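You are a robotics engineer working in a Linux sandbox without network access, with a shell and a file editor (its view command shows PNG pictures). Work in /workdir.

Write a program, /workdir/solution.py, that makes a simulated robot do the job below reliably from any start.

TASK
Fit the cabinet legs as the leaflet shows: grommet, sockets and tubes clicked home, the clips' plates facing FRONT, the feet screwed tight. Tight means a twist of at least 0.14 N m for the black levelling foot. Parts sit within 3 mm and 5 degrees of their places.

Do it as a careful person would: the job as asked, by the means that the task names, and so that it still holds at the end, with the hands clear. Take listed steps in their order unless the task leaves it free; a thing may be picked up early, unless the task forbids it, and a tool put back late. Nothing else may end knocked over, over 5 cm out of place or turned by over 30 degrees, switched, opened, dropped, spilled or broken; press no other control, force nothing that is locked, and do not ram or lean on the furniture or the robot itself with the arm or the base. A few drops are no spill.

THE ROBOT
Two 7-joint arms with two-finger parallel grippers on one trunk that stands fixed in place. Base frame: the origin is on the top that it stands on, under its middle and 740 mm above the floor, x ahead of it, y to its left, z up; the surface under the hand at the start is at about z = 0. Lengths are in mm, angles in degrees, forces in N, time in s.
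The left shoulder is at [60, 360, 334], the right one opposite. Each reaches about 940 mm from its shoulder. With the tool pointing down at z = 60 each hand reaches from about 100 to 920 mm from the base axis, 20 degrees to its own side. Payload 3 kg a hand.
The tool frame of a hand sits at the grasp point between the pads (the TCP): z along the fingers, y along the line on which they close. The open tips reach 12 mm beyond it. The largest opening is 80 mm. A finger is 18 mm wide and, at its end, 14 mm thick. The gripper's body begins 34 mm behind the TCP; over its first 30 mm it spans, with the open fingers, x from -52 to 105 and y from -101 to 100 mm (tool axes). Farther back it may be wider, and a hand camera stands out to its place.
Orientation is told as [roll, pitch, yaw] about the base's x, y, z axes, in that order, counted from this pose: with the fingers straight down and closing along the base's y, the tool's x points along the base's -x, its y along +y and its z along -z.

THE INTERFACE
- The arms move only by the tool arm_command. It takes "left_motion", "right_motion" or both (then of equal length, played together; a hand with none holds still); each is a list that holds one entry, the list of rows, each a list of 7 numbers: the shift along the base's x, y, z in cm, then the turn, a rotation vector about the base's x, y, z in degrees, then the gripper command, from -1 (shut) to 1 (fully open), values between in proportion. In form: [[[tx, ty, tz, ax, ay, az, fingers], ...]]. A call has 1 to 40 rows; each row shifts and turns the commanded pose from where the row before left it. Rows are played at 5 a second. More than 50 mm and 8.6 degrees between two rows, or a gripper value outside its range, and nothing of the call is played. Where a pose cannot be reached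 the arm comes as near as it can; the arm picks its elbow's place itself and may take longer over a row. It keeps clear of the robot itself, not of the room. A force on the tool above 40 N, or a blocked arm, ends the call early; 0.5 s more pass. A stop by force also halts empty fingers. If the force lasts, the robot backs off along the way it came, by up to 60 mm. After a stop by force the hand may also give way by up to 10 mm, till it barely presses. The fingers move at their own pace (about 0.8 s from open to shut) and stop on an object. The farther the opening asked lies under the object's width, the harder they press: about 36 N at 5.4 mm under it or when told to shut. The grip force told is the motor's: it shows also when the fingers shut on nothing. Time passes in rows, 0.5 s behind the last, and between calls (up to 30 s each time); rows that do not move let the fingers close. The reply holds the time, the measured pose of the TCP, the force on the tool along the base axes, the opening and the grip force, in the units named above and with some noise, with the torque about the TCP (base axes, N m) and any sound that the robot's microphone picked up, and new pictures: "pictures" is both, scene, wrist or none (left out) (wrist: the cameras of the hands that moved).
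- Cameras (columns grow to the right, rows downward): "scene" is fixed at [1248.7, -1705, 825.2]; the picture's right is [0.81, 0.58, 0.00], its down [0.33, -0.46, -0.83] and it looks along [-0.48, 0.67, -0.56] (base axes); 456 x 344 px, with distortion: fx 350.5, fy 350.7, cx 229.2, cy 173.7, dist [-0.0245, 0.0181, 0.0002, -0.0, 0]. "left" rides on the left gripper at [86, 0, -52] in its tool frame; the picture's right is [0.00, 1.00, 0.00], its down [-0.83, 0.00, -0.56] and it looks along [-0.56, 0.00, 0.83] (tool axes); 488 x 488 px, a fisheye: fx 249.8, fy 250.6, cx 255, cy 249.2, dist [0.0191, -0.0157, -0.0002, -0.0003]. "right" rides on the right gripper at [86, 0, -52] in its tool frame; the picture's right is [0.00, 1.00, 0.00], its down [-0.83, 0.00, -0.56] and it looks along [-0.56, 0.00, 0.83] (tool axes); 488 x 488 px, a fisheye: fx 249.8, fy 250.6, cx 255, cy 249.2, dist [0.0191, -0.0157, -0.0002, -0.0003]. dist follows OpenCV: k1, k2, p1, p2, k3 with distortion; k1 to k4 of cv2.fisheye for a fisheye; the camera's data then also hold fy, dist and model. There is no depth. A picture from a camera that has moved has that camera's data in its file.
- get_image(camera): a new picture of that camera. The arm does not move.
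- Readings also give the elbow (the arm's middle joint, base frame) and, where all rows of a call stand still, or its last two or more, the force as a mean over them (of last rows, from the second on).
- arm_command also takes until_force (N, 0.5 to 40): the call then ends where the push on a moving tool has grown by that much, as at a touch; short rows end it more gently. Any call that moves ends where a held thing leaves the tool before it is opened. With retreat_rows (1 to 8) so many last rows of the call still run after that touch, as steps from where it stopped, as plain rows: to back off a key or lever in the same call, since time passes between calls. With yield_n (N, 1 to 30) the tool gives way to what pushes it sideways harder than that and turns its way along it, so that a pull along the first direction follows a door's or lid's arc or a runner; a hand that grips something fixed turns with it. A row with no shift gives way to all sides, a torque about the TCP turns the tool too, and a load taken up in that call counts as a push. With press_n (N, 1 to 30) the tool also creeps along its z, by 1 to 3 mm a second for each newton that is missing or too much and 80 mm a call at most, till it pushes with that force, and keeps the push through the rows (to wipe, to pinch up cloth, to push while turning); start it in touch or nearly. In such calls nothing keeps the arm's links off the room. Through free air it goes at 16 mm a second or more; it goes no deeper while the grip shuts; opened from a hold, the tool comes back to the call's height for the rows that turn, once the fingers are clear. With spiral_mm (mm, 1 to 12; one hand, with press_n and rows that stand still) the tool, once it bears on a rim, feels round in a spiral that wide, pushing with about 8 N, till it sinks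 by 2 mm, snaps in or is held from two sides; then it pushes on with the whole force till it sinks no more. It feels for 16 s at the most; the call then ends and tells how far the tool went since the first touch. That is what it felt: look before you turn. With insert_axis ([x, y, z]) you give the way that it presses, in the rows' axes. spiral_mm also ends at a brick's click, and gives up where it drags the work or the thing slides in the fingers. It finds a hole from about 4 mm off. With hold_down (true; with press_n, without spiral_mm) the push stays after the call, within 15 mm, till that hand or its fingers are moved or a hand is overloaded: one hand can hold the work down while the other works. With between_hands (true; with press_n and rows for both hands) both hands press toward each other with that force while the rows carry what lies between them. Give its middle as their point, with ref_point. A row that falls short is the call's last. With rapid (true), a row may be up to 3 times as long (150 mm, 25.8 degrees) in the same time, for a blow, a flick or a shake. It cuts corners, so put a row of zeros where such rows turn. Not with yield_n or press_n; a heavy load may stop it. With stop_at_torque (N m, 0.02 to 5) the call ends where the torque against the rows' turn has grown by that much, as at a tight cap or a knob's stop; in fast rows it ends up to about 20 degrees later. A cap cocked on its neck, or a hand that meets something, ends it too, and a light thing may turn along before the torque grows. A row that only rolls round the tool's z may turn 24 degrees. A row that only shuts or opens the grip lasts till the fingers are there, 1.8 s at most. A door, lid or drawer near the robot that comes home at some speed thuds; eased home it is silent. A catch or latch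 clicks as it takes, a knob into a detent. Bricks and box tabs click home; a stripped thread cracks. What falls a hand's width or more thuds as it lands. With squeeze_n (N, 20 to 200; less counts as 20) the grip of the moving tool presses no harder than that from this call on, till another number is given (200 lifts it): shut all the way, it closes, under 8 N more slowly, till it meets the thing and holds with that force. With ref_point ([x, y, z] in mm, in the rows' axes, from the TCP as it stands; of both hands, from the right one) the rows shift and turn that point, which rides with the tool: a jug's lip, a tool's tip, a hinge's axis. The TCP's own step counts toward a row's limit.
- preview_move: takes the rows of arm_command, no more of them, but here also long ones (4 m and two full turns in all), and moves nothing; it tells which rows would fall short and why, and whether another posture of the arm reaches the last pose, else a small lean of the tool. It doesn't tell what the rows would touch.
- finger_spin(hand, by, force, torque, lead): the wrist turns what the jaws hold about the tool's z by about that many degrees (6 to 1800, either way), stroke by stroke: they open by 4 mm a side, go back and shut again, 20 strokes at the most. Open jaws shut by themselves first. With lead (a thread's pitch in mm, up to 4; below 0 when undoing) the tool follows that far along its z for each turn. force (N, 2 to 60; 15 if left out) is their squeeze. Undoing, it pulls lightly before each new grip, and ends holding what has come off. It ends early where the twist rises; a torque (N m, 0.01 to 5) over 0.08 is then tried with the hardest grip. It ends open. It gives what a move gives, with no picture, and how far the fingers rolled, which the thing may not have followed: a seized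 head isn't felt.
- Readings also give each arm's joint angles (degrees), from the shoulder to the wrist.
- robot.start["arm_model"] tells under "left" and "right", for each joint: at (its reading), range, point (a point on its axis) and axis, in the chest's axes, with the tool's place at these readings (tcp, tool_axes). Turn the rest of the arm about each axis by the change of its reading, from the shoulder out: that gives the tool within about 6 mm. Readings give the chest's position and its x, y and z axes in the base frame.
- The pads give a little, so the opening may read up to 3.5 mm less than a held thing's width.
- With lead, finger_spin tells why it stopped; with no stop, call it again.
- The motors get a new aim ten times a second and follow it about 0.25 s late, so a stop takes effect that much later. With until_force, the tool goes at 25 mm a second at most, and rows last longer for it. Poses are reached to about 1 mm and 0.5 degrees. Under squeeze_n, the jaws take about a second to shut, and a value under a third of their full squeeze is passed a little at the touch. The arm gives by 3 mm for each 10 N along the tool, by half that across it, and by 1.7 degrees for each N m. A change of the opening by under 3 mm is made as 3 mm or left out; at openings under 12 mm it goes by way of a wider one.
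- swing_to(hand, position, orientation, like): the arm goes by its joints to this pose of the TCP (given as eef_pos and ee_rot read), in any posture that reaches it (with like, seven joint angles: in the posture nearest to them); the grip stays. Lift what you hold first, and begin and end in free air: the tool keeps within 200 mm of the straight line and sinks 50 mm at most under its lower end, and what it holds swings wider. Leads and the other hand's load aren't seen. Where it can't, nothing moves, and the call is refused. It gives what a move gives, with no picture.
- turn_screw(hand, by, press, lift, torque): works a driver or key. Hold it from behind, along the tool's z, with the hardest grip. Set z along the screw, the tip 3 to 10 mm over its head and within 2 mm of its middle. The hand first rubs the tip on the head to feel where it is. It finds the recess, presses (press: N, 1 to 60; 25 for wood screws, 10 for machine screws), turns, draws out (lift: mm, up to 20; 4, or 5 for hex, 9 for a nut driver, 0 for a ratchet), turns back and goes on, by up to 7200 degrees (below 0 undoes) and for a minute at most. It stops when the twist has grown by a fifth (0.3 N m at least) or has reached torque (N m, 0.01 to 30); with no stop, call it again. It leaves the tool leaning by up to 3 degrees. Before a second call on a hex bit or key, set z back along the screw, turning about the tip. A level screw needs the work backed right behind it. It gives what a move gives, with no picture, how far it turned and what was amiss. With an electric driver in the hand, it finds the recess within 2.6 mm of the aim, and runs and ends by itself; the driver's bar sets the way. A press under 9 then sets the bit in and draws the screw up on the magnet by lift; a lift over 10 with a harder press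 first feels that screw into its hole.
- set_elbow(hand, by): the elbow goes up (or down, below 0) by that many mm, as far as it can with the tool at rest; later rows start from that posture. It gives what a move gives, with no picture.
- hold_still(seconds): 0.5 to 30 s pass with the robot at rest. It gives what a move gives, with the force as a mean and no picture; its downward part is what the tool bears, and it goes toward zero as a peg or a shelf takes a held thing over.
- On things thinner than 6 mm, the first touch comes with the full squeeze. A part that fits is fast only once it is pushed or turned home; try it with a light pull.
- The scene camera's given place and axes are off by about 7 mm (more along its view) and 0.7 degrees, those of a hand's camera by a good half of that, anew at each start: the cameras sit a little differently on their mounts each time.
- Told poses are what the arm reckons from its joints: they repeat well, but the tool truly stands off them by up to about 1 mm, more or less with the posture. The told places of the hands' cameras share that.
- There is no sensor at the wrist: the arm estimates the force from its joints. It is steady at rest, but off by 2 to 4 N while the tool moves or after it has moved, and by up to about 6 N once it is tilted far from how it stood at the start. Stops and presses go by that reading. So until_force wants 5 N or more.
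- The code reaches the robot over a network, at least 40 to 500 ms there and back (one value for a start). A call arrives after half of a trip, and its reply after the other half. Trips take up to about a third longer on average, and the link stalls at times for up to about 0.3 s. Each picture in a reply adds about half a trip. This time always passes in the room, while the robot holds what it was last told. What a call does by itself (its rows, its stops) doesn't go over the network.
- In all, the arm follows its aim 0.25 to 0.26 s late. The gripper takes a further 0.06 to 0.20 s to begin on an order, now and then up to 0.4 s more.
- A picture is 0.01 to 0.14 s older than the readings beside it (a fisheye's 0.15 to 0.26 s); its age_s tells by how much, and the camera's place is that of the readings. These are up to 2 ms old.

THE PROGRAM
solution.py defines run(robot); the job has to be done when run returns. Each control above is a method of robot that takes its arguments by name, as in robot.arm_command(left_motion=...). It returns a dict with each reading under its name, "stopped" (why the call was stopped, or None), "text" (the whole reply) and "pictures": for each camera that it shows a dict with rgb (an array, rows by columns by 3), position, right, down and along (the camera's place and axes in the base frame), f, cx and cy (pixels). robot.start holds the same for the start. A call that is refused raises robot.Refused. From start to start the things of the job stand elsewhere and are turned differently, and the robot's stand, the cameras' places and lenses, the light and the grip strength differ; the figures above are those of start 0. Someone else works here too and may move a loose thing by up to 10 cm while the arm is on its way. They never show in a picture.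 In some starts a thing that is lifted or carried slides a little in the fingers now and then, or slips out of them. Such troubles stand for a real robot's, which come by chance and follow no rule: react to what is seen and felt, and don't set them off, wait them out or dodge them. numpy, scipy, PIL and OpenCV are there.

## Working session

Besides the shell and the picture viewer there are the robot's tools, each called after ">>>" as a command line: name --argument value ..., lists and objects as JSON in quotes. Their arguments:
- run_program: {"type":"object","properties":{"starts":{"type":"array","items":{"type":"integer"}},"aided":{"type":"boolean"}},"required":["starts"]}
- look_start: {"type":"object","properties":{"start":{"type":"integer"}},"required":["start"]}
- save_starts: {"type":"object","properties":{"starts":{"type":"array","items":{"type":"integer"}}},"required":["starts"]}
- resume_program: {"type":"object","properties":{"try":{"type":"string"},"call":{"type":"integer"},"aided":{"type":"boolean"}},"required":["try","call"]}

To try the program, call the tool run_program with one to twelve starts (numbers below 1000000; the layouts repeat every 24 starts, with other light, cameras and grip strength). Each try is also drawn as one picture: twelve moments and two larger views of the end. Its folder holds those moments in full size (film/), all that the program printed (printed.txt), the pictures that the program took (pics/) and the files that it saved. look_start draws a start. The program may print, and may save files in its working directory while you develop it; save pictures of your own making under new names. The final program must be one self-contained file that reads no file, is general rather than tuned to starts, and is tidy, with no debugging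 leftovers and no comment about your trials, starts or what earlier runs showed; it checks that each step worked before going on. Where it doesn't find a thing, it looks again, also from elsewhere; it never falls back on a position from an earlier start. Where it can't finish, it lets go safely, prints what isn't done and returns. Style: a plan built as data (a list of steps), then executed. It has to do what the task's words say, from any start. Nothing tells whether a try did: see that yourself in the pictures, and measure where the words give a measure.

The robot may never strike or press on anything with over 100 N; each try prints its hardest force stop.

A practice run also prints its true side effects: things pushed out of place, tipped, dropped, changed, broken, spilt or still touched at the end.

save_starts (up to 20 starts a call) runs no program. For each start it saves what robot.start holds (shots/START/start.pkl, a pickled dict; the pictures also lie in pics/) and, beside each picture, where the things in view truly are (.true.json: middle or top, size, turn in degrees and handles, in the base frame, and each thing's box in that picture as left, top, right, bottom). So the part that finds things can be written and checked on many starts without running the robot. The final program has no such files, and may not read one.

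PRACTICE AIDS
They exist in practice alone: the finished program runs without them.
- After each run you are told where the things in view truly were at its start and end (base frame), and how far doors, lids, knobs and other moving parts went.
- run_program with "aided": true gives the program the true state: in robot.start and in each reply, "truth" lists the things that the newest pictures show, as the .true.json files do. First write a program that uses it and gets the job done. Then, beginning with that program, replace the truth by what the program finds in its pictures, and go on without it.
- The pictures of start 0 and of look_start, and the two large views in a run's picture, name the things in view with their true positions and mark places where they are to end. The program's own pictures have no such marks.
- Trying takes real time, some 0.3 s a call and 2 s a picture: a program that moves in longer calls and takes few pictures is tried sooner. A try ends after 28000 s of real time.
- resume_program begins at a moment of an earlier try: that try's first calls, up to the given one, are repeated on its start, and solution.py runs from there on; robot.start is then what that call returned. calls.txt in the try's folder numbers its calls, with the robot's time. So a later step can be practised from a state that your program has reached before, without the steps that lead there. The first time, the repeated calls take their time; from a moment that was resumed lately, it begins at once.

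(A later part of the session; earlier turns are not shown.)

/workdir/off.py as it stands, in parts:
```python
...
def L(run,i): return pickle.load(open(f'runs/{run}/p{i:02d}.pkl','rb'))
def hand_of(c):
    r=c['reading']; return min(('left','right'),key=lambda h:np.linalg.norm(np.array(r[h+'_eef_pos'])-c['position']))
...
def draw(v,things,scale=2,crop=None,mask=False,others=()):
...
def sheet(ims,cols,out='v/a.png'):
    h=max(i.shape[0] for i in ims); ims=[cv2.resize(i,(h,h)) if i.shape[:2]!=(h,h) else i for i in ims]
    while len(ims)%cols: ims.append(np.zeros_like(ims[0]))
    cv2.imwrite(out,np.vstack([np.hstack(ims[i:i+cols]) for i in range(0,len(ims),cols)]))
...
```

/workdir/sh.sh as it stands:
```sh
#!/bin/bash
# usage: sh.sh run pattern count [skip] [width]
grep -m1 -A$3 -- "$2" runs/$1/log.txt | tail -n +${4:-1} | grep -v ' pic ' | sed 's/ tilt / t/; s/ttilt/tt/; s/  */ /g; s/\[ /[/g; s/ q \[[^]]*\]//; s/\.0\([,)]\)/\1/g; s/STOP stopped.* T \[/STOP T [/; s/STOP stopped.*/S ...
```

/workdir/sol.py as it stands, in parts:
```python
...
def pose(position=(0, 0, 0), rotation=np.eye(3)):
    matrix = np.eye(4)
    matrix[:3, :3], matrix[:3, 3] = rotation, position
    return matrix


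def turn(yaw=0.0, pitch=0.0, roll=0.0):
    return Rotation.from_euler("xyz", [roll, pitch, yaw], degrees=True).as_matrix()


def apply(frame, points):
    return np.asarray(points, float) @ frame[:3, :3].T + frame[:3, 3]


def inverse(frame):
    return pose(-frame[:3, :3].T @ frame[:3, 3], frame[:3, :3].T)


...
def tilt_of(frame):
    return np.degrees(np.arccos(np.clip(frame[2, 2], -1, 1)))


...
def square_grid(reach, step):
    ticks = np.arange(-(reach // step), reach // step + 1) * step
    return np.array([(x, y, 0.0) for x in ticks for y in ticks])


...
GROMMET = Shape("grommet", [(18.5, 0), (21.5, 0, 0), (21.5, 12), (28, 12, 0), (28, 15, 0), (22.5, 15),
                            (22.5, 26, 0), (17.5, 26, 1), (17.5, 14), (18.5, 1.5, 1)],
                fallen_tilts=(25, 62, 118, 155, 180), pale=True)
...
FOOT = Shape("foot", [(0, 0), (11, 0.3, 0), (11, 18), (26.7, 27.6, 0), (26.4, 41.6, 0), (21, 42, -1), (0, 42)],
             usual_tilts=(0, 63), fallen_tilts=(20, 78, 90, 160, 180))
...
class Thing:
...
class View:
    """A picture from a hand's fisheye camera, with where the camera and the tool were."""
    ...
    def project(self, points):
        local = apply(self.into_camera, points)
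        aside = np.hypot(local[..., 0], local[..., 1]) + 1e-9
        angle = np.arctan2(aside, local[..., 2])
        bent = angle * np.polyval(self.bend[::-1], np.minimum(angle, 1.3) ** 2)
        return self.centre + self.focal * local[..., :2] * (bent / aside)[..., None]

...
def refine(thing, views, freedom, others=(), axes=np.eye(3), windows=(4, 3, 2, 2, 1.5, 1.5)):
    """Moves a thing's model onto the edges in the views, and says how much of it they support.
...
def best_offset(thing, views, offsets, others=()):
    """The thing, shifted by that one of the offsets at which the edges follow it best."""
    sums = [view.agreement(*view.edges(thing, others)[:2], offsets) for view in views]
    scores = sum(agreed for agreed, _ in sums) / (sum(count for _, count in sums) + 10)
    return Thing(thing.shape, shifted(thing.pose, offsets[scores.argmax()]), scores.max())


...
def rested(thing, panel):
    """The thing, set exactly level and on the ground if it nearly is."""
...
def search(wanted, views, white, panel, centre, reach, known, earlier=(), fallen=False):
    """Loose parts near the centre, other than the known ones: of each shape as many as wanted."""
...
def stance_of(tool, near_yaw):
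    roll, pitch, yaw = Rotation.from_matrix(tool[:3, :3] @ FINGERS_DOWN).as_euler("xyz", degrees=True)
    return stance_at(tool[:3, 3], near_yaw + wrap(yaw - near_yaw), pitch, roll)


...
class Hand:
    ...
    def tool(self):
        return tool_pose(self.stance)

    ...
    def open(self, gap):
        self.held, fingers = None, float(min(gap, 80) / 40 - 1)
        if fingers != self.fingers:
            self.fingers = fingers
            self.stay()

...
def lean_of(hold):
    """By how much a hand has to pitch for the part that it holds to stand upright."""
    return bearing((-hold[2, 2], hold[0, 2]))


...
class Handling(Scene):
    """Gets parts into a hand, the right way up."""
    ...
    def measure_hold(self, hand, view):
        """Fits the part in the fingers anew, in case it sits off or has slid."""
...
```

```bash
cd /workdir; cat src/c_view.py; cat off.py | head -60; cat runs/027_start2555/pics/1034_left.json; ls runs/027_start2555/pics/*.png | sed 's/.*\///' | sort -n | head -24 | tr '\n' ' '
```

```text
# ---------------------------------------------------------------------------- pictures

def finger_boxes(gap):
    """The fingers, as boxes in the tool's frame: the tips, and the wider links behind them."""
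    boxes = []
    for half_width, near, far, back, front in ((9, 0, 14, -10, 12), (11, 2, 28, -34, -8)):
        near, far = gap / 2 + near, gap / 2 + far
        boxes += [((-half_width, near, back), (half_width, far, front)),
                  ((-half_width, -far, back), (half_width, -near, front))]
    return boxes


class View:
    """A picture from a hand's fisheye camera, with where the camera and the tool were."""

    def __init__(self, picture, tool, gap, mount=np.eye(4)):
        self.tool, self.rgb = tool, picture["rgb"].astype(np.float32)
        axes = np.stack([picture[key] for key in ("right", "down", "along")], 1)
        self.told = pose(picture["position"], Rotation.from_matrix(axes).as_matrix())
        self.centre = np.array([picture["cx"], picture["cy"]])
        self.focal = np.array([picture["f"], picture["fy"]])
        self.bend = np.concatenate([[1.0], picture["dist"]])
        self.correct(mount)
        self.clear = self._clear_of_hand(gap)
        self.tone = cv2.GaussianBlur(np.log(self.rgb + 30), (0, 0), 0.7)
        across, down = (cv2.Sobel(self.tone, -1, *d, scale=1 / 8) for d in ((1, 0), (0, 1)))
        tensor = np.stack([(a * b).mean(2) for a, b in
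                           ((across, across), (across, down), (down, down))], 2)
        self.grain = max(0.006, 1.5 * np.sqrt(np.median((tensor[..., 0] + tensor[..., 2])[self.clear])))
        tensor /= (tensor[..., 0] + tensor[..., 2] + (2 * self.grain) ** 2)[..., None]
        self.grain_field = cv2.GaussianBlur(
            np.dstack([tensor[..., 0] - tensor[..., 2], 2 * tensor[..., 1]]), (0, 0), 1.0)

    def correct(self, mount):
        """Takes the camera to sit off its told place by this much."""
        self.camera = self.told @ mount
        self.eye, self.into_camera = self.camera[:3, 3], inverse(self.camera)

    def project(self, points):
        local = apply(self.into_camera, points)
        aside = np.hypot(local[..., 0], local[..., 1]) + 1e-9
        angle = np.arctan2(aside, local[..., 2])
        bent = angle * np.polyval(self.bend[::-1], np.minimum(angle, 1.3) ** 2)
        return self.centre + self.focal * local[..., :2] * (bent / aside)[..., None]

    def _clear_of_hand(self, gap):
        clear = np.zeros(self.rgb.shape[:2], np.uint8)
        cv2.circle(clear, tuple(int(c) for c in self.centre), int(self.focal[0]), 1, -1)
        for low, high in finger_boxes(gap):
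            corners = self.project(apply(self.tool, box_edges(low, high, 2.0)[0]))
            cv2.fillConvexPoly(clear, cv2.convexHull(corners.astype(np.int32)), 0)
        brow = self.project(apply(self.tool, [(0, y, -33) for y in range(-120, 121, 10)]))
        below = [brow[-1] + (0, 500), brow[0] + (0, 500)]
        cv2.fillPoly(clear, [np.vstack([brow, below]).astype(np.int32)], 0)
        clear = cv2.erode(clear, np.ones((7, 7), np.uint8), borderType=cv2.BORDER_CONSTANT, borderValue=0)
        return clear.astype(bool)

    @staticmethod
    def at(image, pixels):
        """The nearest pixels of an image."""
        return image[np.clip(pixels[..., 1] + 0.5, 0, image.shape[0] - 1).astype(int),
                     np.clip(pixels[..., 0] + 0.5, 0, image.shape[1] - 1).astype(int)]

    def edges(self, thing, others=()):
        """The edges of a thing that should show: points, their normals in the picture, signs."""
        points, directions, signs = thing.shape.edges(apply(inverse(thing.pose), self.eye))
        points, directions = apply(thing.pose, points), directions @ thing.pose[:3, :3].T
        pixels = self.project(points)
        along = self.project(points + directions) - pixels
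        normals = unit(along[:, ::-1] * (1, -1))
        outward = self.project(points + np.cross(directions, thing.pose[:3, 2])) - pixels
        signs = signs * np.sign((outward * normals).sum(1))
        shown = self.at(self.clear, pixels)
        for other in others:
            if other is not thing and shown.any():
                shown[shown] = ~other.hides(points[shown], self.eye)
        return points[shown], normals[shown], signs[shown]

    def agreement(self, points, normals, offsets):
        """For each offset of an outline, the sum of how well the picture's edges follow it."""
        pixels = self.project(points + offsets[:, None])
        doubled = np.stack([normals[:, 0] ** 2 - normals[:, 1] ** 2, 2 * normals.prod(1)], 1)
        seen = self.at(self.clear, pixels)
        return ((self.at(self.grain_field, pixels) * doubled).sum(2) * seen).sum(1), seen.sum(1)

    def find_edges(self, points, normals, signs, window):
        """The nearest edge along each normal: its pixel, and how sure it is (0 to 1)."""
        pixels = self.project(points)
        steps = np.arange(-window - 1, window + 1.01, 0.5)
        lines = pixels[:, None] + normals[:, None] * steps[:, None]
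        aside = normals[:, None, ::-1] * (1, -1)
        tones = sum(cv2.remap(self.tone, (lines + k * aside).astype(np.float32), None, cv2.INTER_LINEAR)
                    for k in (-1.5, 0, 1.5)) / 3
        slopes = tones[:, 2:] - tones[:, :-2]
        strength = np.sqrt((slopes ** 2).mean(2)) * (slopes.sum(2) * signs[:, None] >= 0)
        before, here, after = strength[:, :-2], strength[:, 1:-1], strength[:, 2:]
        sure = here ** 2 / (here ** 2 + (1.5 * self.grain) ** 2) * ((here >= before) & (here > after))
        merit = sure * np.sqrt(here) * np.exp(-0.5 * (steps[2:-2] / (0.6 * window)) ** 2)
        best = np.arange(len(points)), merit.argmax(1)
        between = 0.25 * (before - after)[best] / np.minimum((before - 2 * here + after)[best], -1e-9)
        distance = steps[2:-2][best[1]] + np.clip(between, -0.25, 0.25)
        return pixels + normals * distance[:, None], sure[best]


def refine(thing, views, freedom, others=(), axes=np.eye(3), windows=(4, 3, 2, 2, 1.5, 1.5)):
    """Moves a thing's model onto the edges in the views, and says how much of it they support.

    The freedom is how far it may be off: three shifts and three turns about the given axes.
    """
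    freedom = np.asarray(freedom, float) * np.repeat([1, np.pi / 180], 3)
    current, moved = Thing(thing.shape, thing.pose), np.zeros(6)
    others = [other for other in others if other is not thing]
    for window in windows:
        normal_matrix, pull, agreed, total = np.eye(6), -moved, np.zeros((2, 2)), 2 * np.eye(2)
        for view in views:
            points, normals, signs = view.edges(current, others)
            if len(points) == 0:
                continue
            found, sure = view.find_edges(points, normals, signs, window)
            pixels = view.project(points)
            misses = ((found - pixels) * normals).sum(1)
            slopes = np.stack([((view.project(points + 0.1 * axis) - pixels) * normals).sum(1) * 10
                               for axis in np.eye(3)], 1)
            jacobian = np.hstack([slopes @ axes, np.cross(points - current.middle, slopes) @ axes]) * freedom
            weights = sure / (1 + (misses / (0.4 * window)) ** 2)
            normal_matrix += jacobian.T @ (jacobian * weights[:, None])
            pull = pull + jacobian.T @ (weights * misses)
            facing = unit(slopes)[:, :2]
            agreed += facing.T @ (facing * (sure * np.exp(-0.5 * (misses / 0.9) ** 2))[:, None])
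            total += facing.T @ facing
        weakest, strongest = np.sort(np.linalg.eigvals(np.linalg.solve(total, agreed)).real)
        step = np.linalg.solve(normal_matrix, pull)
        moved, step, support = moved + step, step * freedom, 0.75 * weakest + 0.25 * strongest
        rotation = Rotation.from_rotvec(axes @ step[3:]).as_matrix() @ current.pose[:3, :3]
        origin = current.middle + axes @ step[:3] - rotation @ thing.shape.middle
        current = Thing(thing.shape, pose(origin, rotation), support)
    return current


def best_offset(thing, views, offsets, others=()):
    """The thing, shifted by that one of the offsets at which the edges follow it best."""
    sums = [view.agreement(*view.edges(thing, others)[:2], offsets) for view in views]
    scores = sum(agreed for agreed, _ in sums) / (sum(count for _, count in sums) + 10)
    return Thing(thing.shape, shifted(thing.pose, offsets[scores.argmax()]), scores.max())

from sol import *
import pickle,time
np.set_printoptions(precision=2,suppress=True,linewidth=200)
def L(run,i): return pickle.load(open(f'runs/{run}/p{i:02d}.pkl','rb'))
def hand_of(c):
    r=c['reading']; return min(('left','right'),key=lambda h:np.linalg.norm(np.array(r[h+'_eef_pos'])-c['position']))
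def V(c,mount=np.eye(4)):
    r=c['reading']; h=hand_of(c)
    a=r[h+'_ee_rot']
    v=View(c,pose(r[h+'_eef_pos'],turn(a[2],a[1],a[0])@FINGERS_DOWN),r[h+'_finger_gap'],mount); v.truth=c['truth']; v.hand=h
    return v
def draw(v,things,scale=2,crop=None,mask=False,others=()):
    im=(255*(v.rgb[:,:,::-1]/255)**0.6).astype('u1')
    if mask: im[~v.clear]=(im[~v.clear]*0.6+np.array([80,0,0])).astype('u1')
    im=cv2.resize(im,None,fx=scale,fy=scale,interpolation=cv2.INTER_CUBIC)
    for t in things:
        p,n,s=v.edges(t,others)
        for q in v.project(p): cv2.circle(im,tuple(np.round(((q+.5)*scale-.5)*4).astype(int)),3,(0,0,255),-1,cv2.LINE_AA,2)
    if crop is not None:
        (cx,cy),h=crop; im=cv2.getRectSubPix(im,(int(2*h*scale),)*2,(float(cx*scale),float(cy*scale)))
    return im
def sheet(ims,cols,out='v/a.png'):
    h=max(i.shape[0] for i in ims); ims=[cv2.resize(i,(h,h)) if i.shape[:2]!=(h,h) else i for i in ims]
    while len(ims)%cols: ims.append(np.zeros_like(ims[0]))
    cv2.imwrite(out,np.vstack([np.hstack(ims[i:i+cols]) for i in range(0,len(ims),cols)]))
SH={'grommet':GROMMET,'socket':SOCKET,'tube':TUBE,'clip':CLIP,'foot':FOOT}
def VV(run,i):
    c=L(run,i); v=V(c,c['mount']); v.things=[Thing(SH[n],p) for n,p in c['things']]; v.held=c['held'] and Thing(SH[c['held'][0]],v.tool@c['held'][1]); v.panel=c['panel']; v.white=c['white']
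    return v
{"position": [483.4, 367.3, 116.3], "right": [-0.9998, 0.017, -0.0013], "down": [0.0102, 0.654, 0.7563], "along": [0.0137, 0.7563, -0.6541], "f": 249.8, "cx": 255.0, "cy": 249.2, "fy": 250.6, "dist": [0.0191, -0.0157, -0.0002, -0.0003], "model": "fisheye", "age_s": 0.25}000_left.png 000_right.png 000_scene.png 003_right.png 006_right.png 009_right.png 011_right.png 014_right.png 016_right.png 021_left.png 023_left.png 026_left.png 028_left.png 037_left.png 040_left.png 042_left.png 045_left.png 047_left.png 050_left.png 061_right.png 064_right.png 066_right.png 069_right.png 079_right.png 
```

```bash
cd /workdir; cat > t_f.py <<'EOF'
from off import *
import json,glob,os
from PIL import Image
def FV(run,name,mount=np.eye(4),gap=80):
    c=json.load(open(f'runs/{run}/pics/{name}.json')); c['rgb']=np.array(Image.open(f'runs/{run}/pics/{name}.png').convert('RGB'))
    cam=pose(c['position'],Rotation.from_matrix(np.stack([c[k] for k in('right','down','along')],1)).as_matrix())
    rel=pose((86,0,-52),Rotation.from_matrix(np.array([[0,1,0],[-.83,0,-.56],[-.56,0,.83]]).T).as_matrix())
    return View(c,cam@inverse(rel),gap,mount)
if __name__=='__main__':
    R='027_start2555'
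    c=L('028_start2555',20); print(hand_of(c)); 
    ms=[L('028_start2555',i) for i in range(12,22)]; c=[m for m in ms if hand_of(m)=='left'][-1]; mount,panel,white=c['mount'],c['panel'],c['white']
    sv=[FV(R,f'{n}_left',mount) for n in (1002,1009,1011,1013)]
    iv=[FV(R,f'{n}_left',mount) for n in (1015,1018,1022,1031)]
    pv=FV(R,'1034_left',mount,76)
    f=search({FOOT:1},sv,white,panel,np.array([485,469,27.]),150,[],(),True)
    t=f[0]; print('survey',t.middle,tilt_of(t.pose),t.support)
    s=refine(best_offset(t,iv,square_grid(14,1.)),iv,(3,3,3,8,8,8)); s=refine(best_offset(s,iv,square_grid(2,1.)),iv,(3,3,3,8,8,8)); print('inspect',s.middle,tilt_of(s.pose),s.support)
    r=rested(s,panel); print('rested',r.middle,tilt_of(r.pose))
    p=refine(best_offset(r,[pv],square_grid(6,1.)),[pv],(3,3,.2,0,0,5)); print('pick',p.middle,tilt_of(p.pose),p.support, stance_of(pv.tool,0))
    print([round(refine(s,[v],(3,3,.2,0,0,5)).support,2) for v in iv+[pv]])
    sheet([draw(v,[s],4,(v.project(s.middle),70)) for v in iv]+[draw(pv,[r],4,(pv.project(s.middle),70)),draw(pv,[p],4,(pv.project(s.middle),70))],3)
EOF
python3 t_f.py
```

```text
right
survey [485.15 468.7   28.36] 161.81876450441078 0.7640966717042281
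inspect [485.34 468.75  28.35] 162.1597260259072 0.6895570665904549
rested [485.34 468.75  28.35] 162.1597260259072
pick [485.76 468.23  28.43] 162.15972602590716 0.6848340620437615 [485.08 463.88  88.57  89.04 -15.14  -0.08]
[np.float64(0.66), np.float64(0.68), np.float64(0.73), np.float64(0.68), np.float64(0.68)]
```

View /workdir/v/a.png

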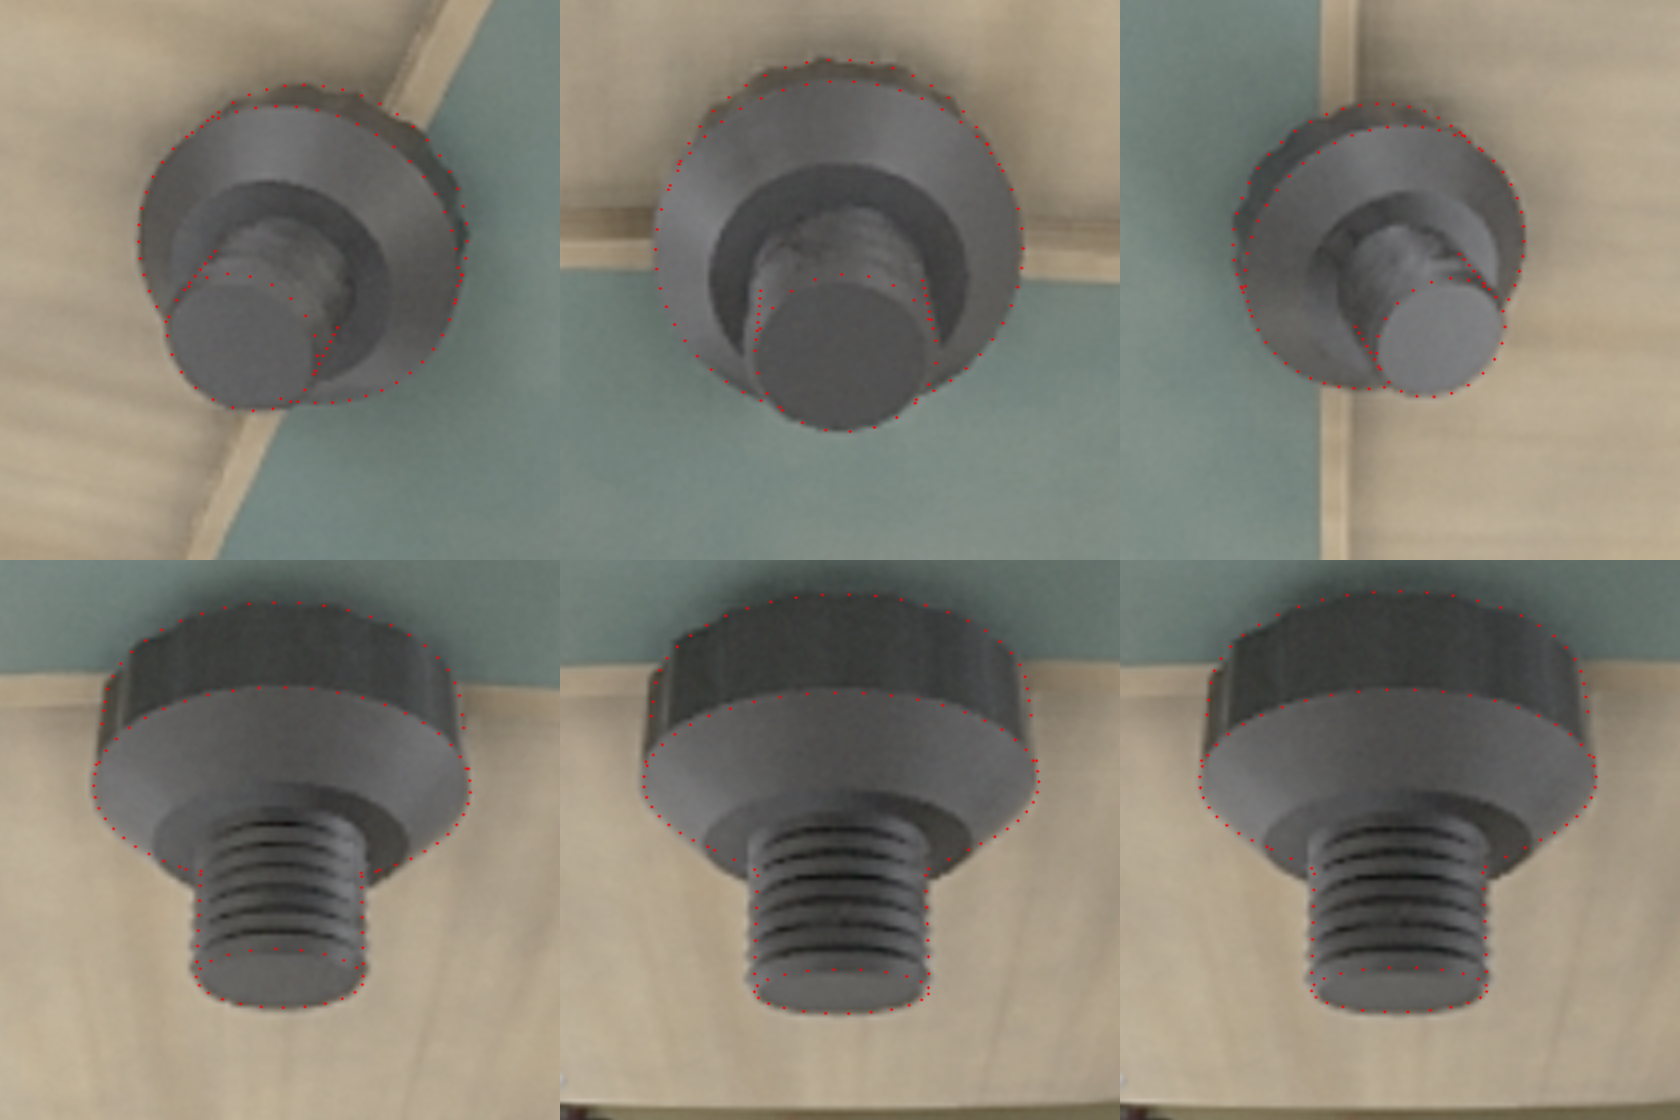

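```bash
cd /workdir; awk '$1>=58 && $1<=135 {printf "%s:%.1f%s ", $1, $2-p, ($4=="get_image"?"i":($4=="arm_command"?"":$4))} {p=$2}' runs/027_start2555/calls.txt; echo; cat > solution.py <<'EOF'
def run(robot):
    print(robot.start["text"][:1500])
EOF
```

```text
58:2.5 59:2.3 60:1.4 61:0.3i 62:2.0 63:2.4 64:1.9 65:2.2 66:2.1 67:4.5 68:0.3i 69:2.5 70:1.8 71:1.5 72:17.5 73:1.5 74:1.2 75:17.5 76:1.2 77:1.3 78:2.5 79:2.4 80:2.5 81:2.4 82:2.5 83:2.5 84:2.5 85:1.3 86:1.4 87:1.7 88:2.8 89:1.8 90:3.3 91:2.0 92:1.5 93:0.3i 94:4.0 95:0.4i 96:4.0 97:2.1 98:2.0 99:2.2swing_to 100:2.0 101:2.2 102:0.3i 103:3.8 104:0.3i 105:8.9 106:1.9 107:5.2 108:1.9 109:2.1 110:2.1 111:2.5swing_to 112:2.0 113:2.3 114:0.3i 115:4.0 116:0.4i 117:4.0 118:0.3i 119:3.8 120:0.3i 121:33.6 122:1.5 123:0.4i 124:2.0 125:2.5 126:1.8 127:2.2 128:1.9 129:2.0 130:0.3i 131:2.5 132:1.9 133:2.1 134:2.4 135:2.5 
```

>>> resume_program --try "027_start2555" --call 973

```text
start 2555: the program ran to its end; ended at 2233 s after 0 calls; force stops 1, the hardest at 40 N; side effects: lg board is still touched; picture: runs/029_start2555/film.png
truly, at the start (base frame, mm): white plinth clip middle [566.0, -295.0, 17.0], turned 90.0 degrees; white plinth clip middle [566.0, -390.0, 17.0], turned 90.0 degrees; grey leg socket middle [380.0, -295.0, 29.0], turned 90.0 degrees; black leg tube middle [376.0, 302.0, 27.0], turned -33.0 degrees; black levelling foot middle [418.0, 480.0, 20.0], turned 36.0 degrees; grey leg socket middle [380.0, -390.0, 29.0], turned 90.0 degrees; black leg tube middle [366.0, 381.0, 27.0], turned 59.0 degrees; black levelling foot middle [521.0, 454.0, 30.0], turned -1.0 degrees; grey leg socket middle [475.0, -295.0, 29.0], turned 90.0 degrees; black leg tube middle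 [450.0, 315.0, 53.0], turned 90.0 degrees; black levelling foot middle [697.0, 301.0, 30.0], turned 93.0 degrees; grey leg socket middle [475.0, -390.0, 29.0], turned 90.0 degrees; black leg tube middle [450.0, 400.0, 53.0], turned 90.0 degrees; black levelling foot middle [652.0, 445.0, 30.0], turned 31.0 degrees; white waste grommet middle [673.0, -322.0, 22.0], turned 151.0 degrees; cabinet bottom panel middle [480.0, 10.0, 18.0], turned 90.0 degrees
truly, at the end (base frame, mm): white plinth clip middle [569.0, -171.0, 63.0], turned 88.0 degrees; white plinth clip middle [568.0, 190.0, 63.0], turned 93.0 degrees; grey leg socket middle [562.0, 190.0, 36.0], turned 105.0 degrees; black leg tube middle [562.0, 190.0, 75.0], turned -77.0 degrees; black levelling foot middle [485.0, 469.0, 28.0], turned -95.0 degrees; grey leg socket middle [399.0, -171.0, 36.0], turned 67.0 degrees; black leg tube middle [398.0, 189.0, 75.0], turned -47.0 degrees; black levelling foot middle [563.0, -171.0, 120.0], turned -1.0 degrees; grey leg socket middle [398.0, 189.0, 36.0], turned 38.0 degrees; black leg tube middle [399.0, -171.0, 75.0], turned 28.0 degrees; black levelling foot middle [399.0, -171.0, 120.0], turned 30.0 degrees; grey leg socket middle [563.0, -170.0, 36.0], turned 81.0 degrees; black leg tube middle [563.0, -170.0, 75.0], turned 95.0 degrees; black levelling foot middle [398.0, 189.0, 120.0], turned -31.0 degrees; white waste grommet middle [420.0, 9.0, 28.0], turned -162.0 degrees; green work shorts middle [540.0, -744.0, 33.0], its own corners (two of the hem, then the upper outer ends) [[592.0, -753.0, 1.0], [587.0, -635.0, 1.0], [478.0, -621.0, 3.0], [452.0, -771.0, 3.0]], the middle of its top edge [523.0, -666.0, 1.0], 18% lying open
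time: 2232.8
left_eef_pos: [485.4, 464.2, 23.2]
left_ee_rot: [-0.1, -15.0, 89.5]
left_contact_force: [1.0, -0.4, -1.1]
left_moment: [0.12, 0.13, 0.26]
left_finger_gap: 75.9
left_grasp_force: 0.1
left_joint angles: [13.0, 25.4, -25.1, 146.4, -29.8, 8.6, 109.2]
left_elbow: [265.9, 348.9, 587.0]
right_eef_pos: [401.3, -560.5, 321.4]
right_ee_rot: [0.2, 0.3, -44.7]
right_contact_force: [-0.9, -0.3, 0.1]
right_moment: [0.29, 0.04, 0.23]
right_finger_gap: 55.9
right_grasp_force: 0.1
right_joint angles: [-46.0, -26.7, 14.6, 146.5, 7.8, 59.9, 7.9]
right_elbow: [26.0, -295.1, 652.0]
left joints allow a turn about the tool's z of: [340.0, -80.0]
chest position: [0.2, 0.1, 334.0]
chest axes: [[1.0, 0.0, 0.0], [0.0, 1.0, 0.0], [0.0, 0.0, 1.0]]
stops so far: 1, the hardest at 40 N
stopped in row 16 (left hand): the force on the tool passed its limit at 40 N (the readings are from after the stop); the commanded pose is now the measured one
```

```bash
cd /workdir; cp sol_027.py solution.py; python3 - <<'EOF'
import glob,os,json
from PIL import Image, ImageDraw
fs=sorted(glob.glob('/workdir/runs/027_start2555/pics/*.png'),key=lambda f:int(os.path.basename(f).split('_')[0]))
fs=[f for f in fs if int(os.path.basename(f).split('_')[0])>=79][:4]
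im=Image.new('RGB',(600*2,600*2))
for i,f in enumerate(fs):
    a=Image.open(f).convert('RGB').crop((105,90,405,390)).resize((600,600),Image.BICUBIC); ImageDraw.Draw(a).text((5,5),os.path.basename(f),fill='yellow'); im.paste(a,(i%2*600,i//2*600))
im.save('/workdir/v/m2555.png'); print(fs)
EOF
./sh.sh 028_start2555 'STEP click_in grommet' 24 1 200
```

```text
['/workdir/runs/027_start2555/pics/079_right.png', '/workdir/runs/027_start2555/pics/088_right.png', '/workdir/runs/027_start2555/pics/117_right.png', '/workdir/runs/027_start2555/pics/120_right.png']
STEP click_in grommet middle at call 53
GRASP right [674.8 -322.5 38. -11.5 0. 0. ] open 67 release None grip 29 merit 10.5
 #54 r 28 [675.5 -322. 72.6] [0. -0.1 -11.3] F [-0.5 -0.1 0.1] gap 80.0 T [(gr, 673, -322, 22, 151, 0)]
 #55 r 5 [674.6 -322.3 70.2] [0. -0.1 -11.3] F [-1.3 0.2 0. ] gap 80.0 T [(gr, 673, -322, 22, 151, 0)]
 #56 r 6 [674.5 -322.7 110.7] [0.1 0.1 -11.6] F [-0.8 1.3 0.5] gap 80.0 T [(gr, 673, -322, 22, 151, 0)]
 #57 r 8 [674.8 -322.8 219.8] [0.1 0.1 -11.6] F [-0.9 -0.4 1. ] gap 80.0 T [(gr, 673, -322, 22, 151, 0)]
 #58 r swing_to [675. -323.2 219.8] [-0.2 0.2 -11.4] F [-0.9 0.3 -0.7] gap 80.0 T [(gr, 673, -322, 22, 151, 0)]
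 #59 r 8 [674.7 -322. 110.9] [0.2 -0.2 -11.8] F [0.3 -1.3 0. ] gap 80.0 T [(gr, 673, -322, 22, 151, 0)]
 #60 r 7 [675. -323. 70.7] [0.2 0. -11.3] F [-0.5 1. 1. ] gap 80.0 T [(gr, 673, -322, 22, 151, 0)]
 #61 r 2 [675. -323. 70.7] [0.2 0. -11.3] F [-0.4 1.1 0.9] gap 67.0 T [(gr, 673, -322, 22, 151, 0)]
REFIND grommet [674.8 -321.9 22.4] t0.0 sup 0.74 ERR [1.8 0.1 0.4] tt 0 moved [-0. 0.6 0.4]
 #63 r 5 [674.3 -322. 63.7] [0.2 0. -11.3] F [-0.7 0.1 0.5] gap 67.0 T [(gr, 673, -322, 22, 151, 0)]
 #64 r 8{uf: 6.0} [675. -321.9 38.2] [-0.2 0.4 -11.8] F [-0.5 0.4 -0.3] gap 67.0 T [(gr, 673, -322, 22, 151, 0)]
 #65 r 3 [675.5 -321.5 38.3] [-0.4 0.1 -11.8] F [-0.9 0.2 -0.8] gap 42.9 T [(gr, 673, -322, 22, 151, 0)]
 #66 r 7 [675.6 -321.6 51.8] [-0.4 0.1 -11.8] F [-0.4 0.4 0.3] gap 42.9 T [(gr, 673, -322, 35, 151, 0)]
 #67 r 6 [675.4 -321.6 74.6] [-0.4 0.1 -11.8] F [-0.7 -0.3 -0.9] gap 42.9 T [(gr, 673, -322, 58, 151, 0)]
 #68 r 18 [421.4 11.2 106.2] [-0.1 0.1 30.7] F [-1.2 0. 0. ] gap 42.9 T [(gr, 419, 9, 90, -166, 0)]
HOLD grommet [421. 8.9 90.4] t0.3 sup 1.00 ERR [2. -0.1 0.4] tt 0 sup 0.64 shift [0.9 -1.7 -0.1]
REFIND hole [421.2 9.7 27.1] t0.0 sup 0.64 moved [-0.4 -0.4 0.1]
 #70 r 7 [422. 11.5 63.2] [-0.6 0.1 30.7] F [-0.8 0.7 -0.3] gap 42.9 T [(gr, 420, 10, 47, -166, 0)]
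 #71 r 5 [421.4 12.4 60.6] [-0.6 0.1 30.7] F [-1.1 0.4 0. ] gap 42.9 T [(gr, 419, 10, 45, -166, 0)]
 #72 r 6{uf: 6.0} [421.8 12.1 45.5] [-0.5 0.1 30.7] F [-0.8 0.3 1.6] gap 42.9 STOP T [(gr, 420, 10, 29, -166, 0)]
 #73 r 8{press_n: 9} [422.2 12.5 45.3] [-0.5 0. 30.7] F [-1.2 -0.9 9.3] gap 42.9 T [(gr, 420, 11, 29, -166, 0)]
```

View /workdir/v/m2555.png

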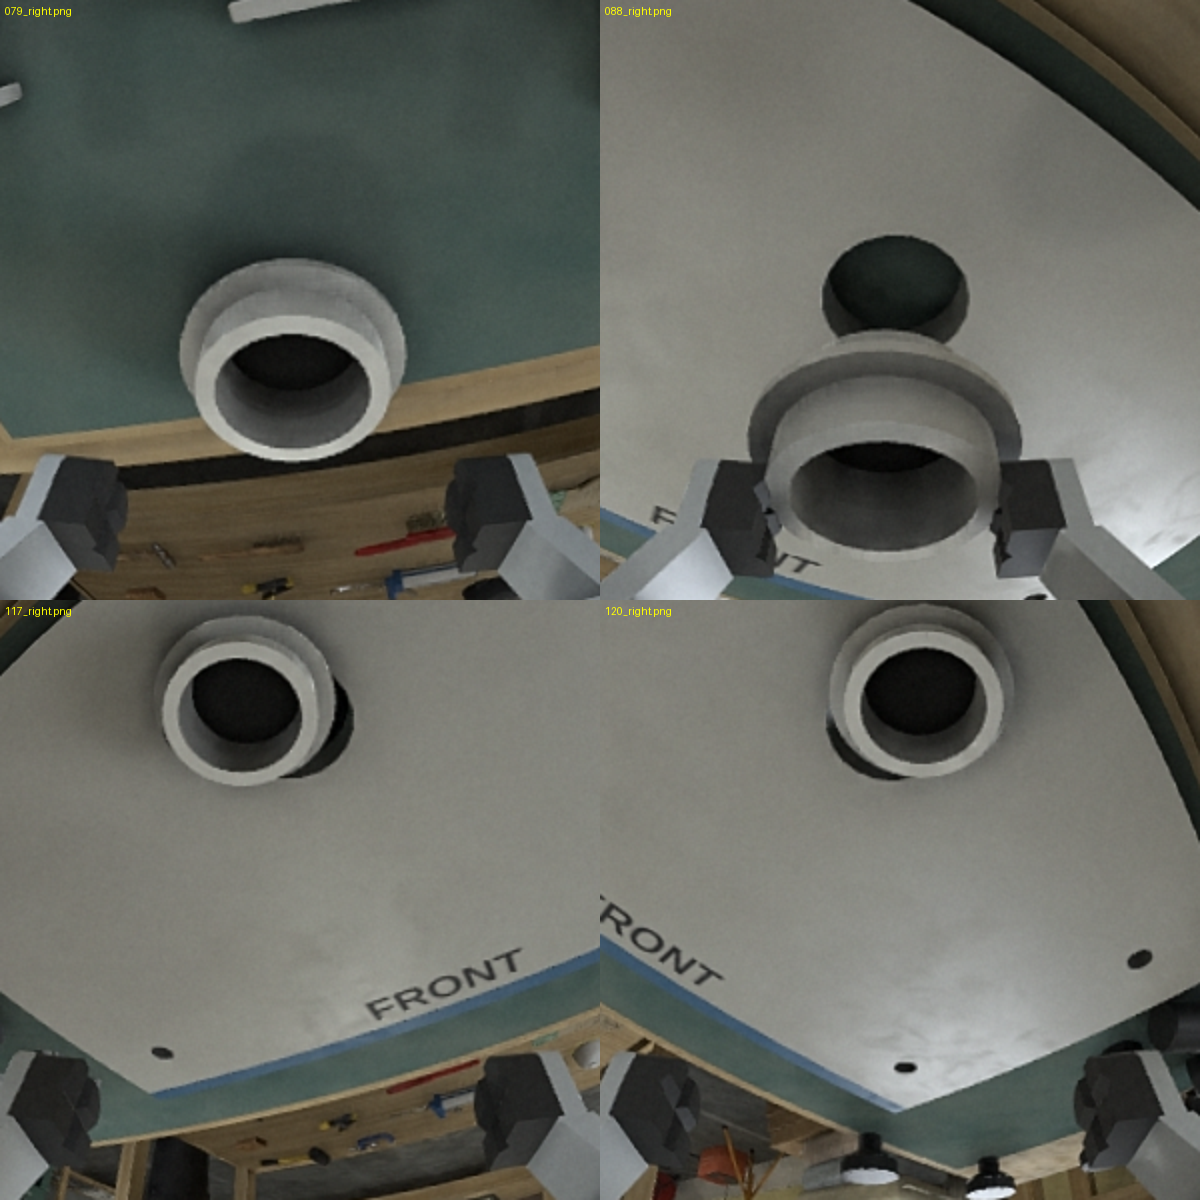

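```bash
cd /workdir; cat > t_g2.py <<'EOF'
from t_f import *
R='027_start2555'
c=[m for m in (L('028_start2555',i) for i in range(16,26)) if hand_of(m)=='right' and m['held']][0]
mount=c['mount']; v=FV(R,'088_right',mount,43)
class H:
    held=Thing(GROMMET,c['held'][1])
    def carried(s): return Thing(GROMMET,v.tool@s.held.pose)
h=H(); e=h.carried(); print('expected',h.held.middle,lean_of(h.held.pose))
Handling.measure_hold(None,h,v); print('measured',h.held.middle,lean_of(h.held.pose),h.held.support)
axes=v.tool[:3,:3]; out=[]
for lean in range(-40,41,4):
    s=best_offset(Thing(GROMMET,v.tool@pose(rotation=turn(0,lean))@c['held'][1]),[v],square_grid(12,1.0)[:,(0,2,1)]@axes.T)
    r=refine(s,[v],(3,.5,3,.1,4,0),axes=axes); p=inverse(v.tool)@r.pose
    print(lean,round(s.support,2),round(r.support,2),apply(p,GROMMET.middle),round(lean_of(p),1)); out.append(r)
b=max(out,key=lambda t:t.support)
sheet([draw(v,[t],4,(v.project(e.middle),85)) for t in (e,h.carried(),b)],3)
EOF
python3 t_g2.py
```

```text
expected [ 0.62 -0.09 15.93] 0.10000243698389906
measured [ 0.83 -0.4  19.96] 0.26560124995526546 0.6680994149880541
-40 0.39 0.34 [3.57 0.03 7.77] 37.6
-36 0.43 0.37 [4.13 0.02 7.58] 36.3
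-32 0.43 0.31 [ 3.97 -0.2   6.87] 31.4
-28 0.47 0.43 [ 5.76 -0.23  3.74] 25.9
-24 0.43 0.41 [ 5.23 -0.14  4.47] 25.3
-20 0.42 0.4 [ 2.56 -0.18 10.06] 18.4
-16 0.42 0.43 [ 2.24 -0.33 11.44] 15.8
-12 0.42 0.42 [ 1.7  -0.38 13.3 ] 12.7
-8 0.42 0.32 [-5.19  0.01 27.6 ] 9.4
-4 0.5 0.64 [ 0.61 -0.4  20.07] 0.6
0 0.53 0.67 [ 0.83 -0.4  19.96] 0.3
4 0.49 0.56 [-0.02 -0.44 22.51] -2.8
8 0.44 0.43 [ 0.93 -0.4  19.16] -6.0
12 0.37 0.38 [ 1.64 -0.38 19.29] -11.1
16 0.34 0.33 [-1.07  0.06 18.94] -15.8
20 0.3 0.39 [-0.16 -0.28 18.78] -19.9
24 0.26 0.27 [-6.33  0.1  19.24] -22.6
28 0.32 0.32 [-2.5   0.36 15.08] -27.8
32 0.29 0.36 [ 2.6  -0.23 12.53] -31.7
36 0.28 0.42 [ 6.63 -0.21 12.13] -37.0
40 0.28 0.39 [ 6.39  0.4  13.81] -39.5
```

View /workdir/v/a.png

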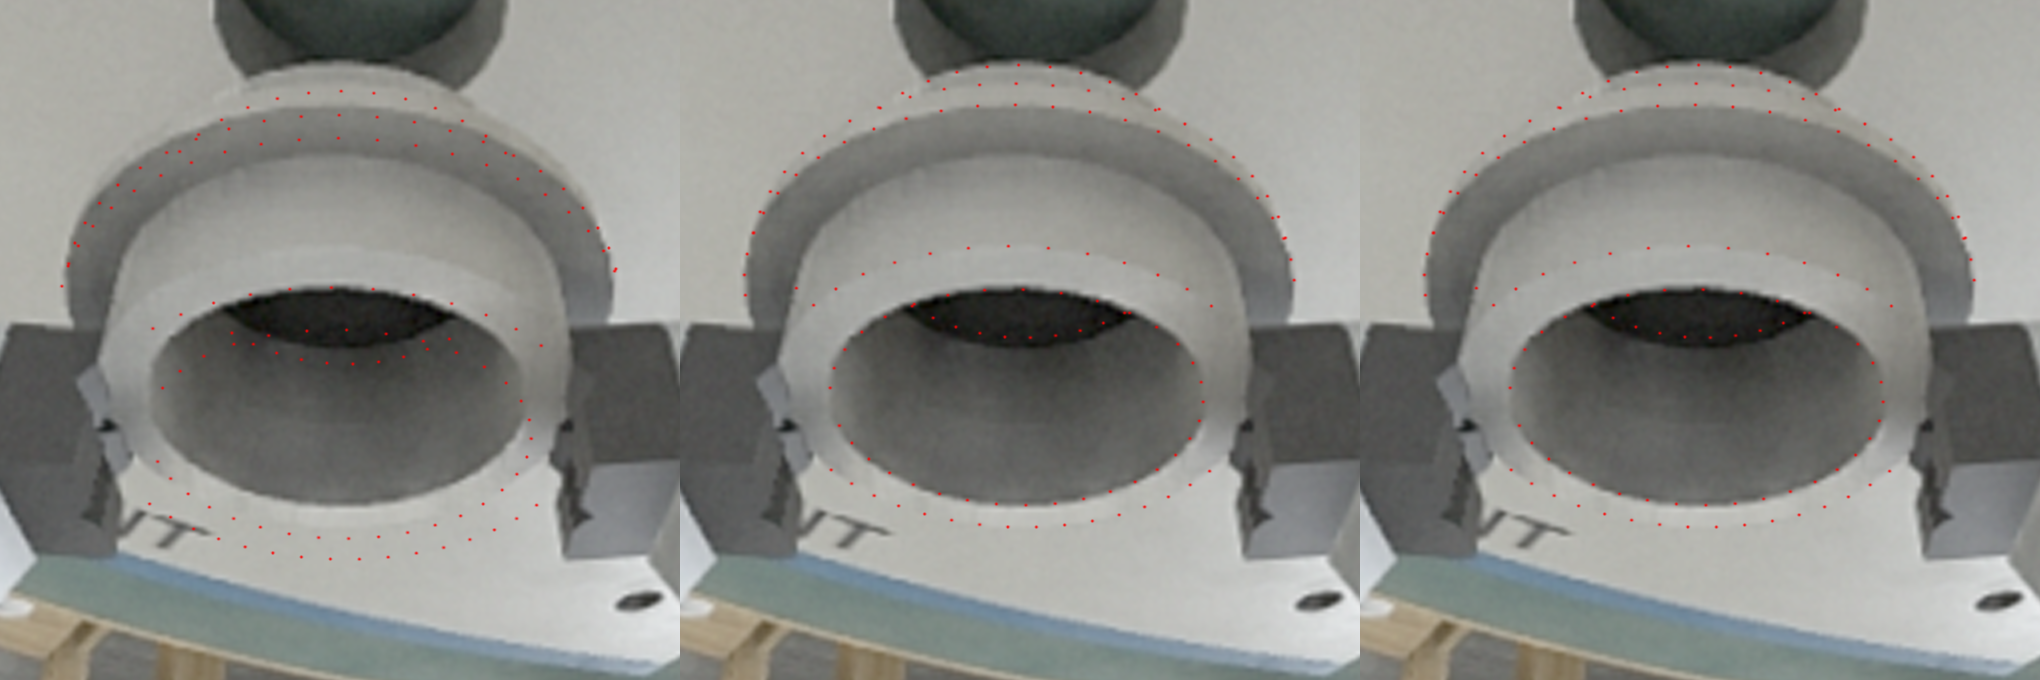

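```bash
cd /workdir; cat >> t_g2.py <<'EOF'
for dx in (-1.5,-1,-.5,0,.5,1,1.5):
  for dz in (-.5,0,.5):
    e2=Thing(GROMMET,v.tool@pose((dx,0,dz))@c['held'][1])
    s=refine(e2,[v],(2,0.5,0.4,0.1,0.15,0),axes=axes,windows=(6,4,3,2,2,1.5))
    h=H(); h.held=Thing(GROMMET,inverse(v.tool)@e2.pose); Handling.measure_hold(None,h,v)
    print(dx,dz,'seen',round(s.support,2),apply(inverse(v.tool),s.middle),'-> chosen',h.held.middle,round(h.held.support,2))
EOF
python3 t_g2.py | tail -21; cat t_hold.py | head -40; grep -h '^HOLD' runs/019*/log.txt runs/02[1-8]*/log.txt | wc -l
```

```text
-1.5 -0.5 seen 0.3 [-0.78 -0.07 15.56] -> chosen [ 0.83 -0.4  19.96] 0.67
-1.5 0 seen 0.29 [-0.99  0.02 15.96] -> chosen [ 0.84 -0.39 19.95] 0.68
-1.5 0.5 seen 0.27 [-0.45 -0.16 16.19] -> chosen [ 0.83 -0.4  19.96] 0.67
-1 -0.5 seen 0.31 [-0.47 -0.03 15.43] -> chosen [ 0.83 -0.39 19.96] 0.67
-1 0 seen 0.27 [ 0.31 -0.32 15.7 ] -> chosen [ 0.83 -0.4  19.96] 0.67
-1 0.5 seen 0.28 [ 0.42 -0.36 15.94] -> chosen [ 0.83 -0.39 19.96] 0.67
-0.5 -0.5 seen 0.3 [ 0.78 -0.41 15.28] -> chosen [ 0.83 -0.4  19.96] 0.67
-0.5 0 seen 0.29 [ 0.97 -0.37 15.53] -> chosen [ 0.84 -0.39 19.95] 0.68
-0.5 0.5 seen 0.35 [ 1.15 -0.36 16.2 ] -> chosen [ 0.83 -0.4  19.96] 0.67
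0 -0.5 seen 0.3 [ 1.33 -0.37 15.2 ] -> chosen [ 0.83 -0.39 19.96] 0.67
0 0 seen 0.36 [ 1.48 -0.31 15.76] -> chosen [ 0.83 -0.4  19.96] 0.67
0 0.5 seen 0.39 [ 1.17 -0.33 16.39] -> chosen [ 0.83 -0.39 19.96] 0.67
0.5 -0.5 seen 0.35 [ 1.74 -0.27 15.35] -> chosen [ 0.83 -0.4  19.96] 0.67
0.5 0 seen 0.37 [ 1.5  -0.29 15.92] -> chosen [ 0.84 -0.39 19.95] 0.68
0.5 0.5 seen 0.4 [ 1.13 -0.33 16.48] -> chosen [ 0.83 -0.4  19.96] 0.67
1 -0.5 seen 0.37 [ 1.79 -0.24 15.53] -> chosen [ 0.83 -0.39 19.96] 0.67
1 0 seen 0.38 [ 1.44 -0.25 16.04] -> chosen [ 0.83 -0.4  19.96] 0.67
1 0.5 seen 0.41 [ 1.06 -0.32 16.62] -> chosen [ 0.83 -0.39 19.96] 0.67
1.5 -0.5 seen 0.36 [ 1.79 -0.23 15.58] -> chosen [ 0.83 -0.4  19.96] 0.67
1.5 0 seen 0.38 [ 1.41 -0.26 16.1 ] -> chosen [ 0.84 -0.39 19.95] 0.68
1.5 0.5 seen 0.43 [ 2.4  -0.31 17.82] -> chosen [ 0.83 -0.4  19.96] 0.67
from off import *
import glob,sys
class H:
    def __init__(s,v): s.v=v; s.held=Thing(v.held.shape,inverse(v.tool)@v.held.pose)
    def carried(s): return Thing(s.held.shape,s.v.tool@s.held.pose)
rows={}
for run in sys.argv[1:]:
    for i in range(12,len(glob.glob(f'runs/{run}/p*.pkl'))):
        if not L(run,i)['held']: continue
        v=VV(run,i); h=H(v); before=h.held.middle; Job.measure_hold(None,h,v); t=h.carried()
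        mid=t.middle+(t.pose[:3,0]*6.1 if t.shape is CLIP else 0)
        u=min((u for u in v.truth if t.shape.name in u['name']),key=lambda u:np.linalg.norm(mid-u['centre']))
        R=v.tool[:3,:3]
        rows.setdefault(t.shape.name,[]).append(f"{run[-2:]}/{i} sh{np.round(h.held.middle-before,1)} err{np.round((mid-u['centre'])@R,1)} t{tilt_of(t.pose):.1f}/{u['tilt']} s{h.held.support:.2f}")
for k,r in rows.items(): print(k); print('\n'.join(' | '.join(r[j:j+2]) for j in range(0,len(r),2)))
215
```

```bash
cd /workdir; cat > solution.py <<'EOF'
def run(robot):
    def show(r):
        print(r["right_eef_pos"], r["right_ee_rot"], r["right_contact_force"], r["right_finger_gap"], r["stopped"],
              [(t["centre"], t["tilt"]) for t in r.get("truth", []) if "grommet" in t["name"] or "panel" in t["name"]])
    show(robot.start)
    show(robot.arm_command(right_motion=[[[0, 0, 0, 0, 0, 0, -1]] * 2], pictures="wrist"))
    show(robot.arm_command(right_motion=[[[0, 0, -0.35, 0, 0, 0, -1]] * 6], until_force=6, pictures="wrist"))
EOF
```

```text
(no output)
```

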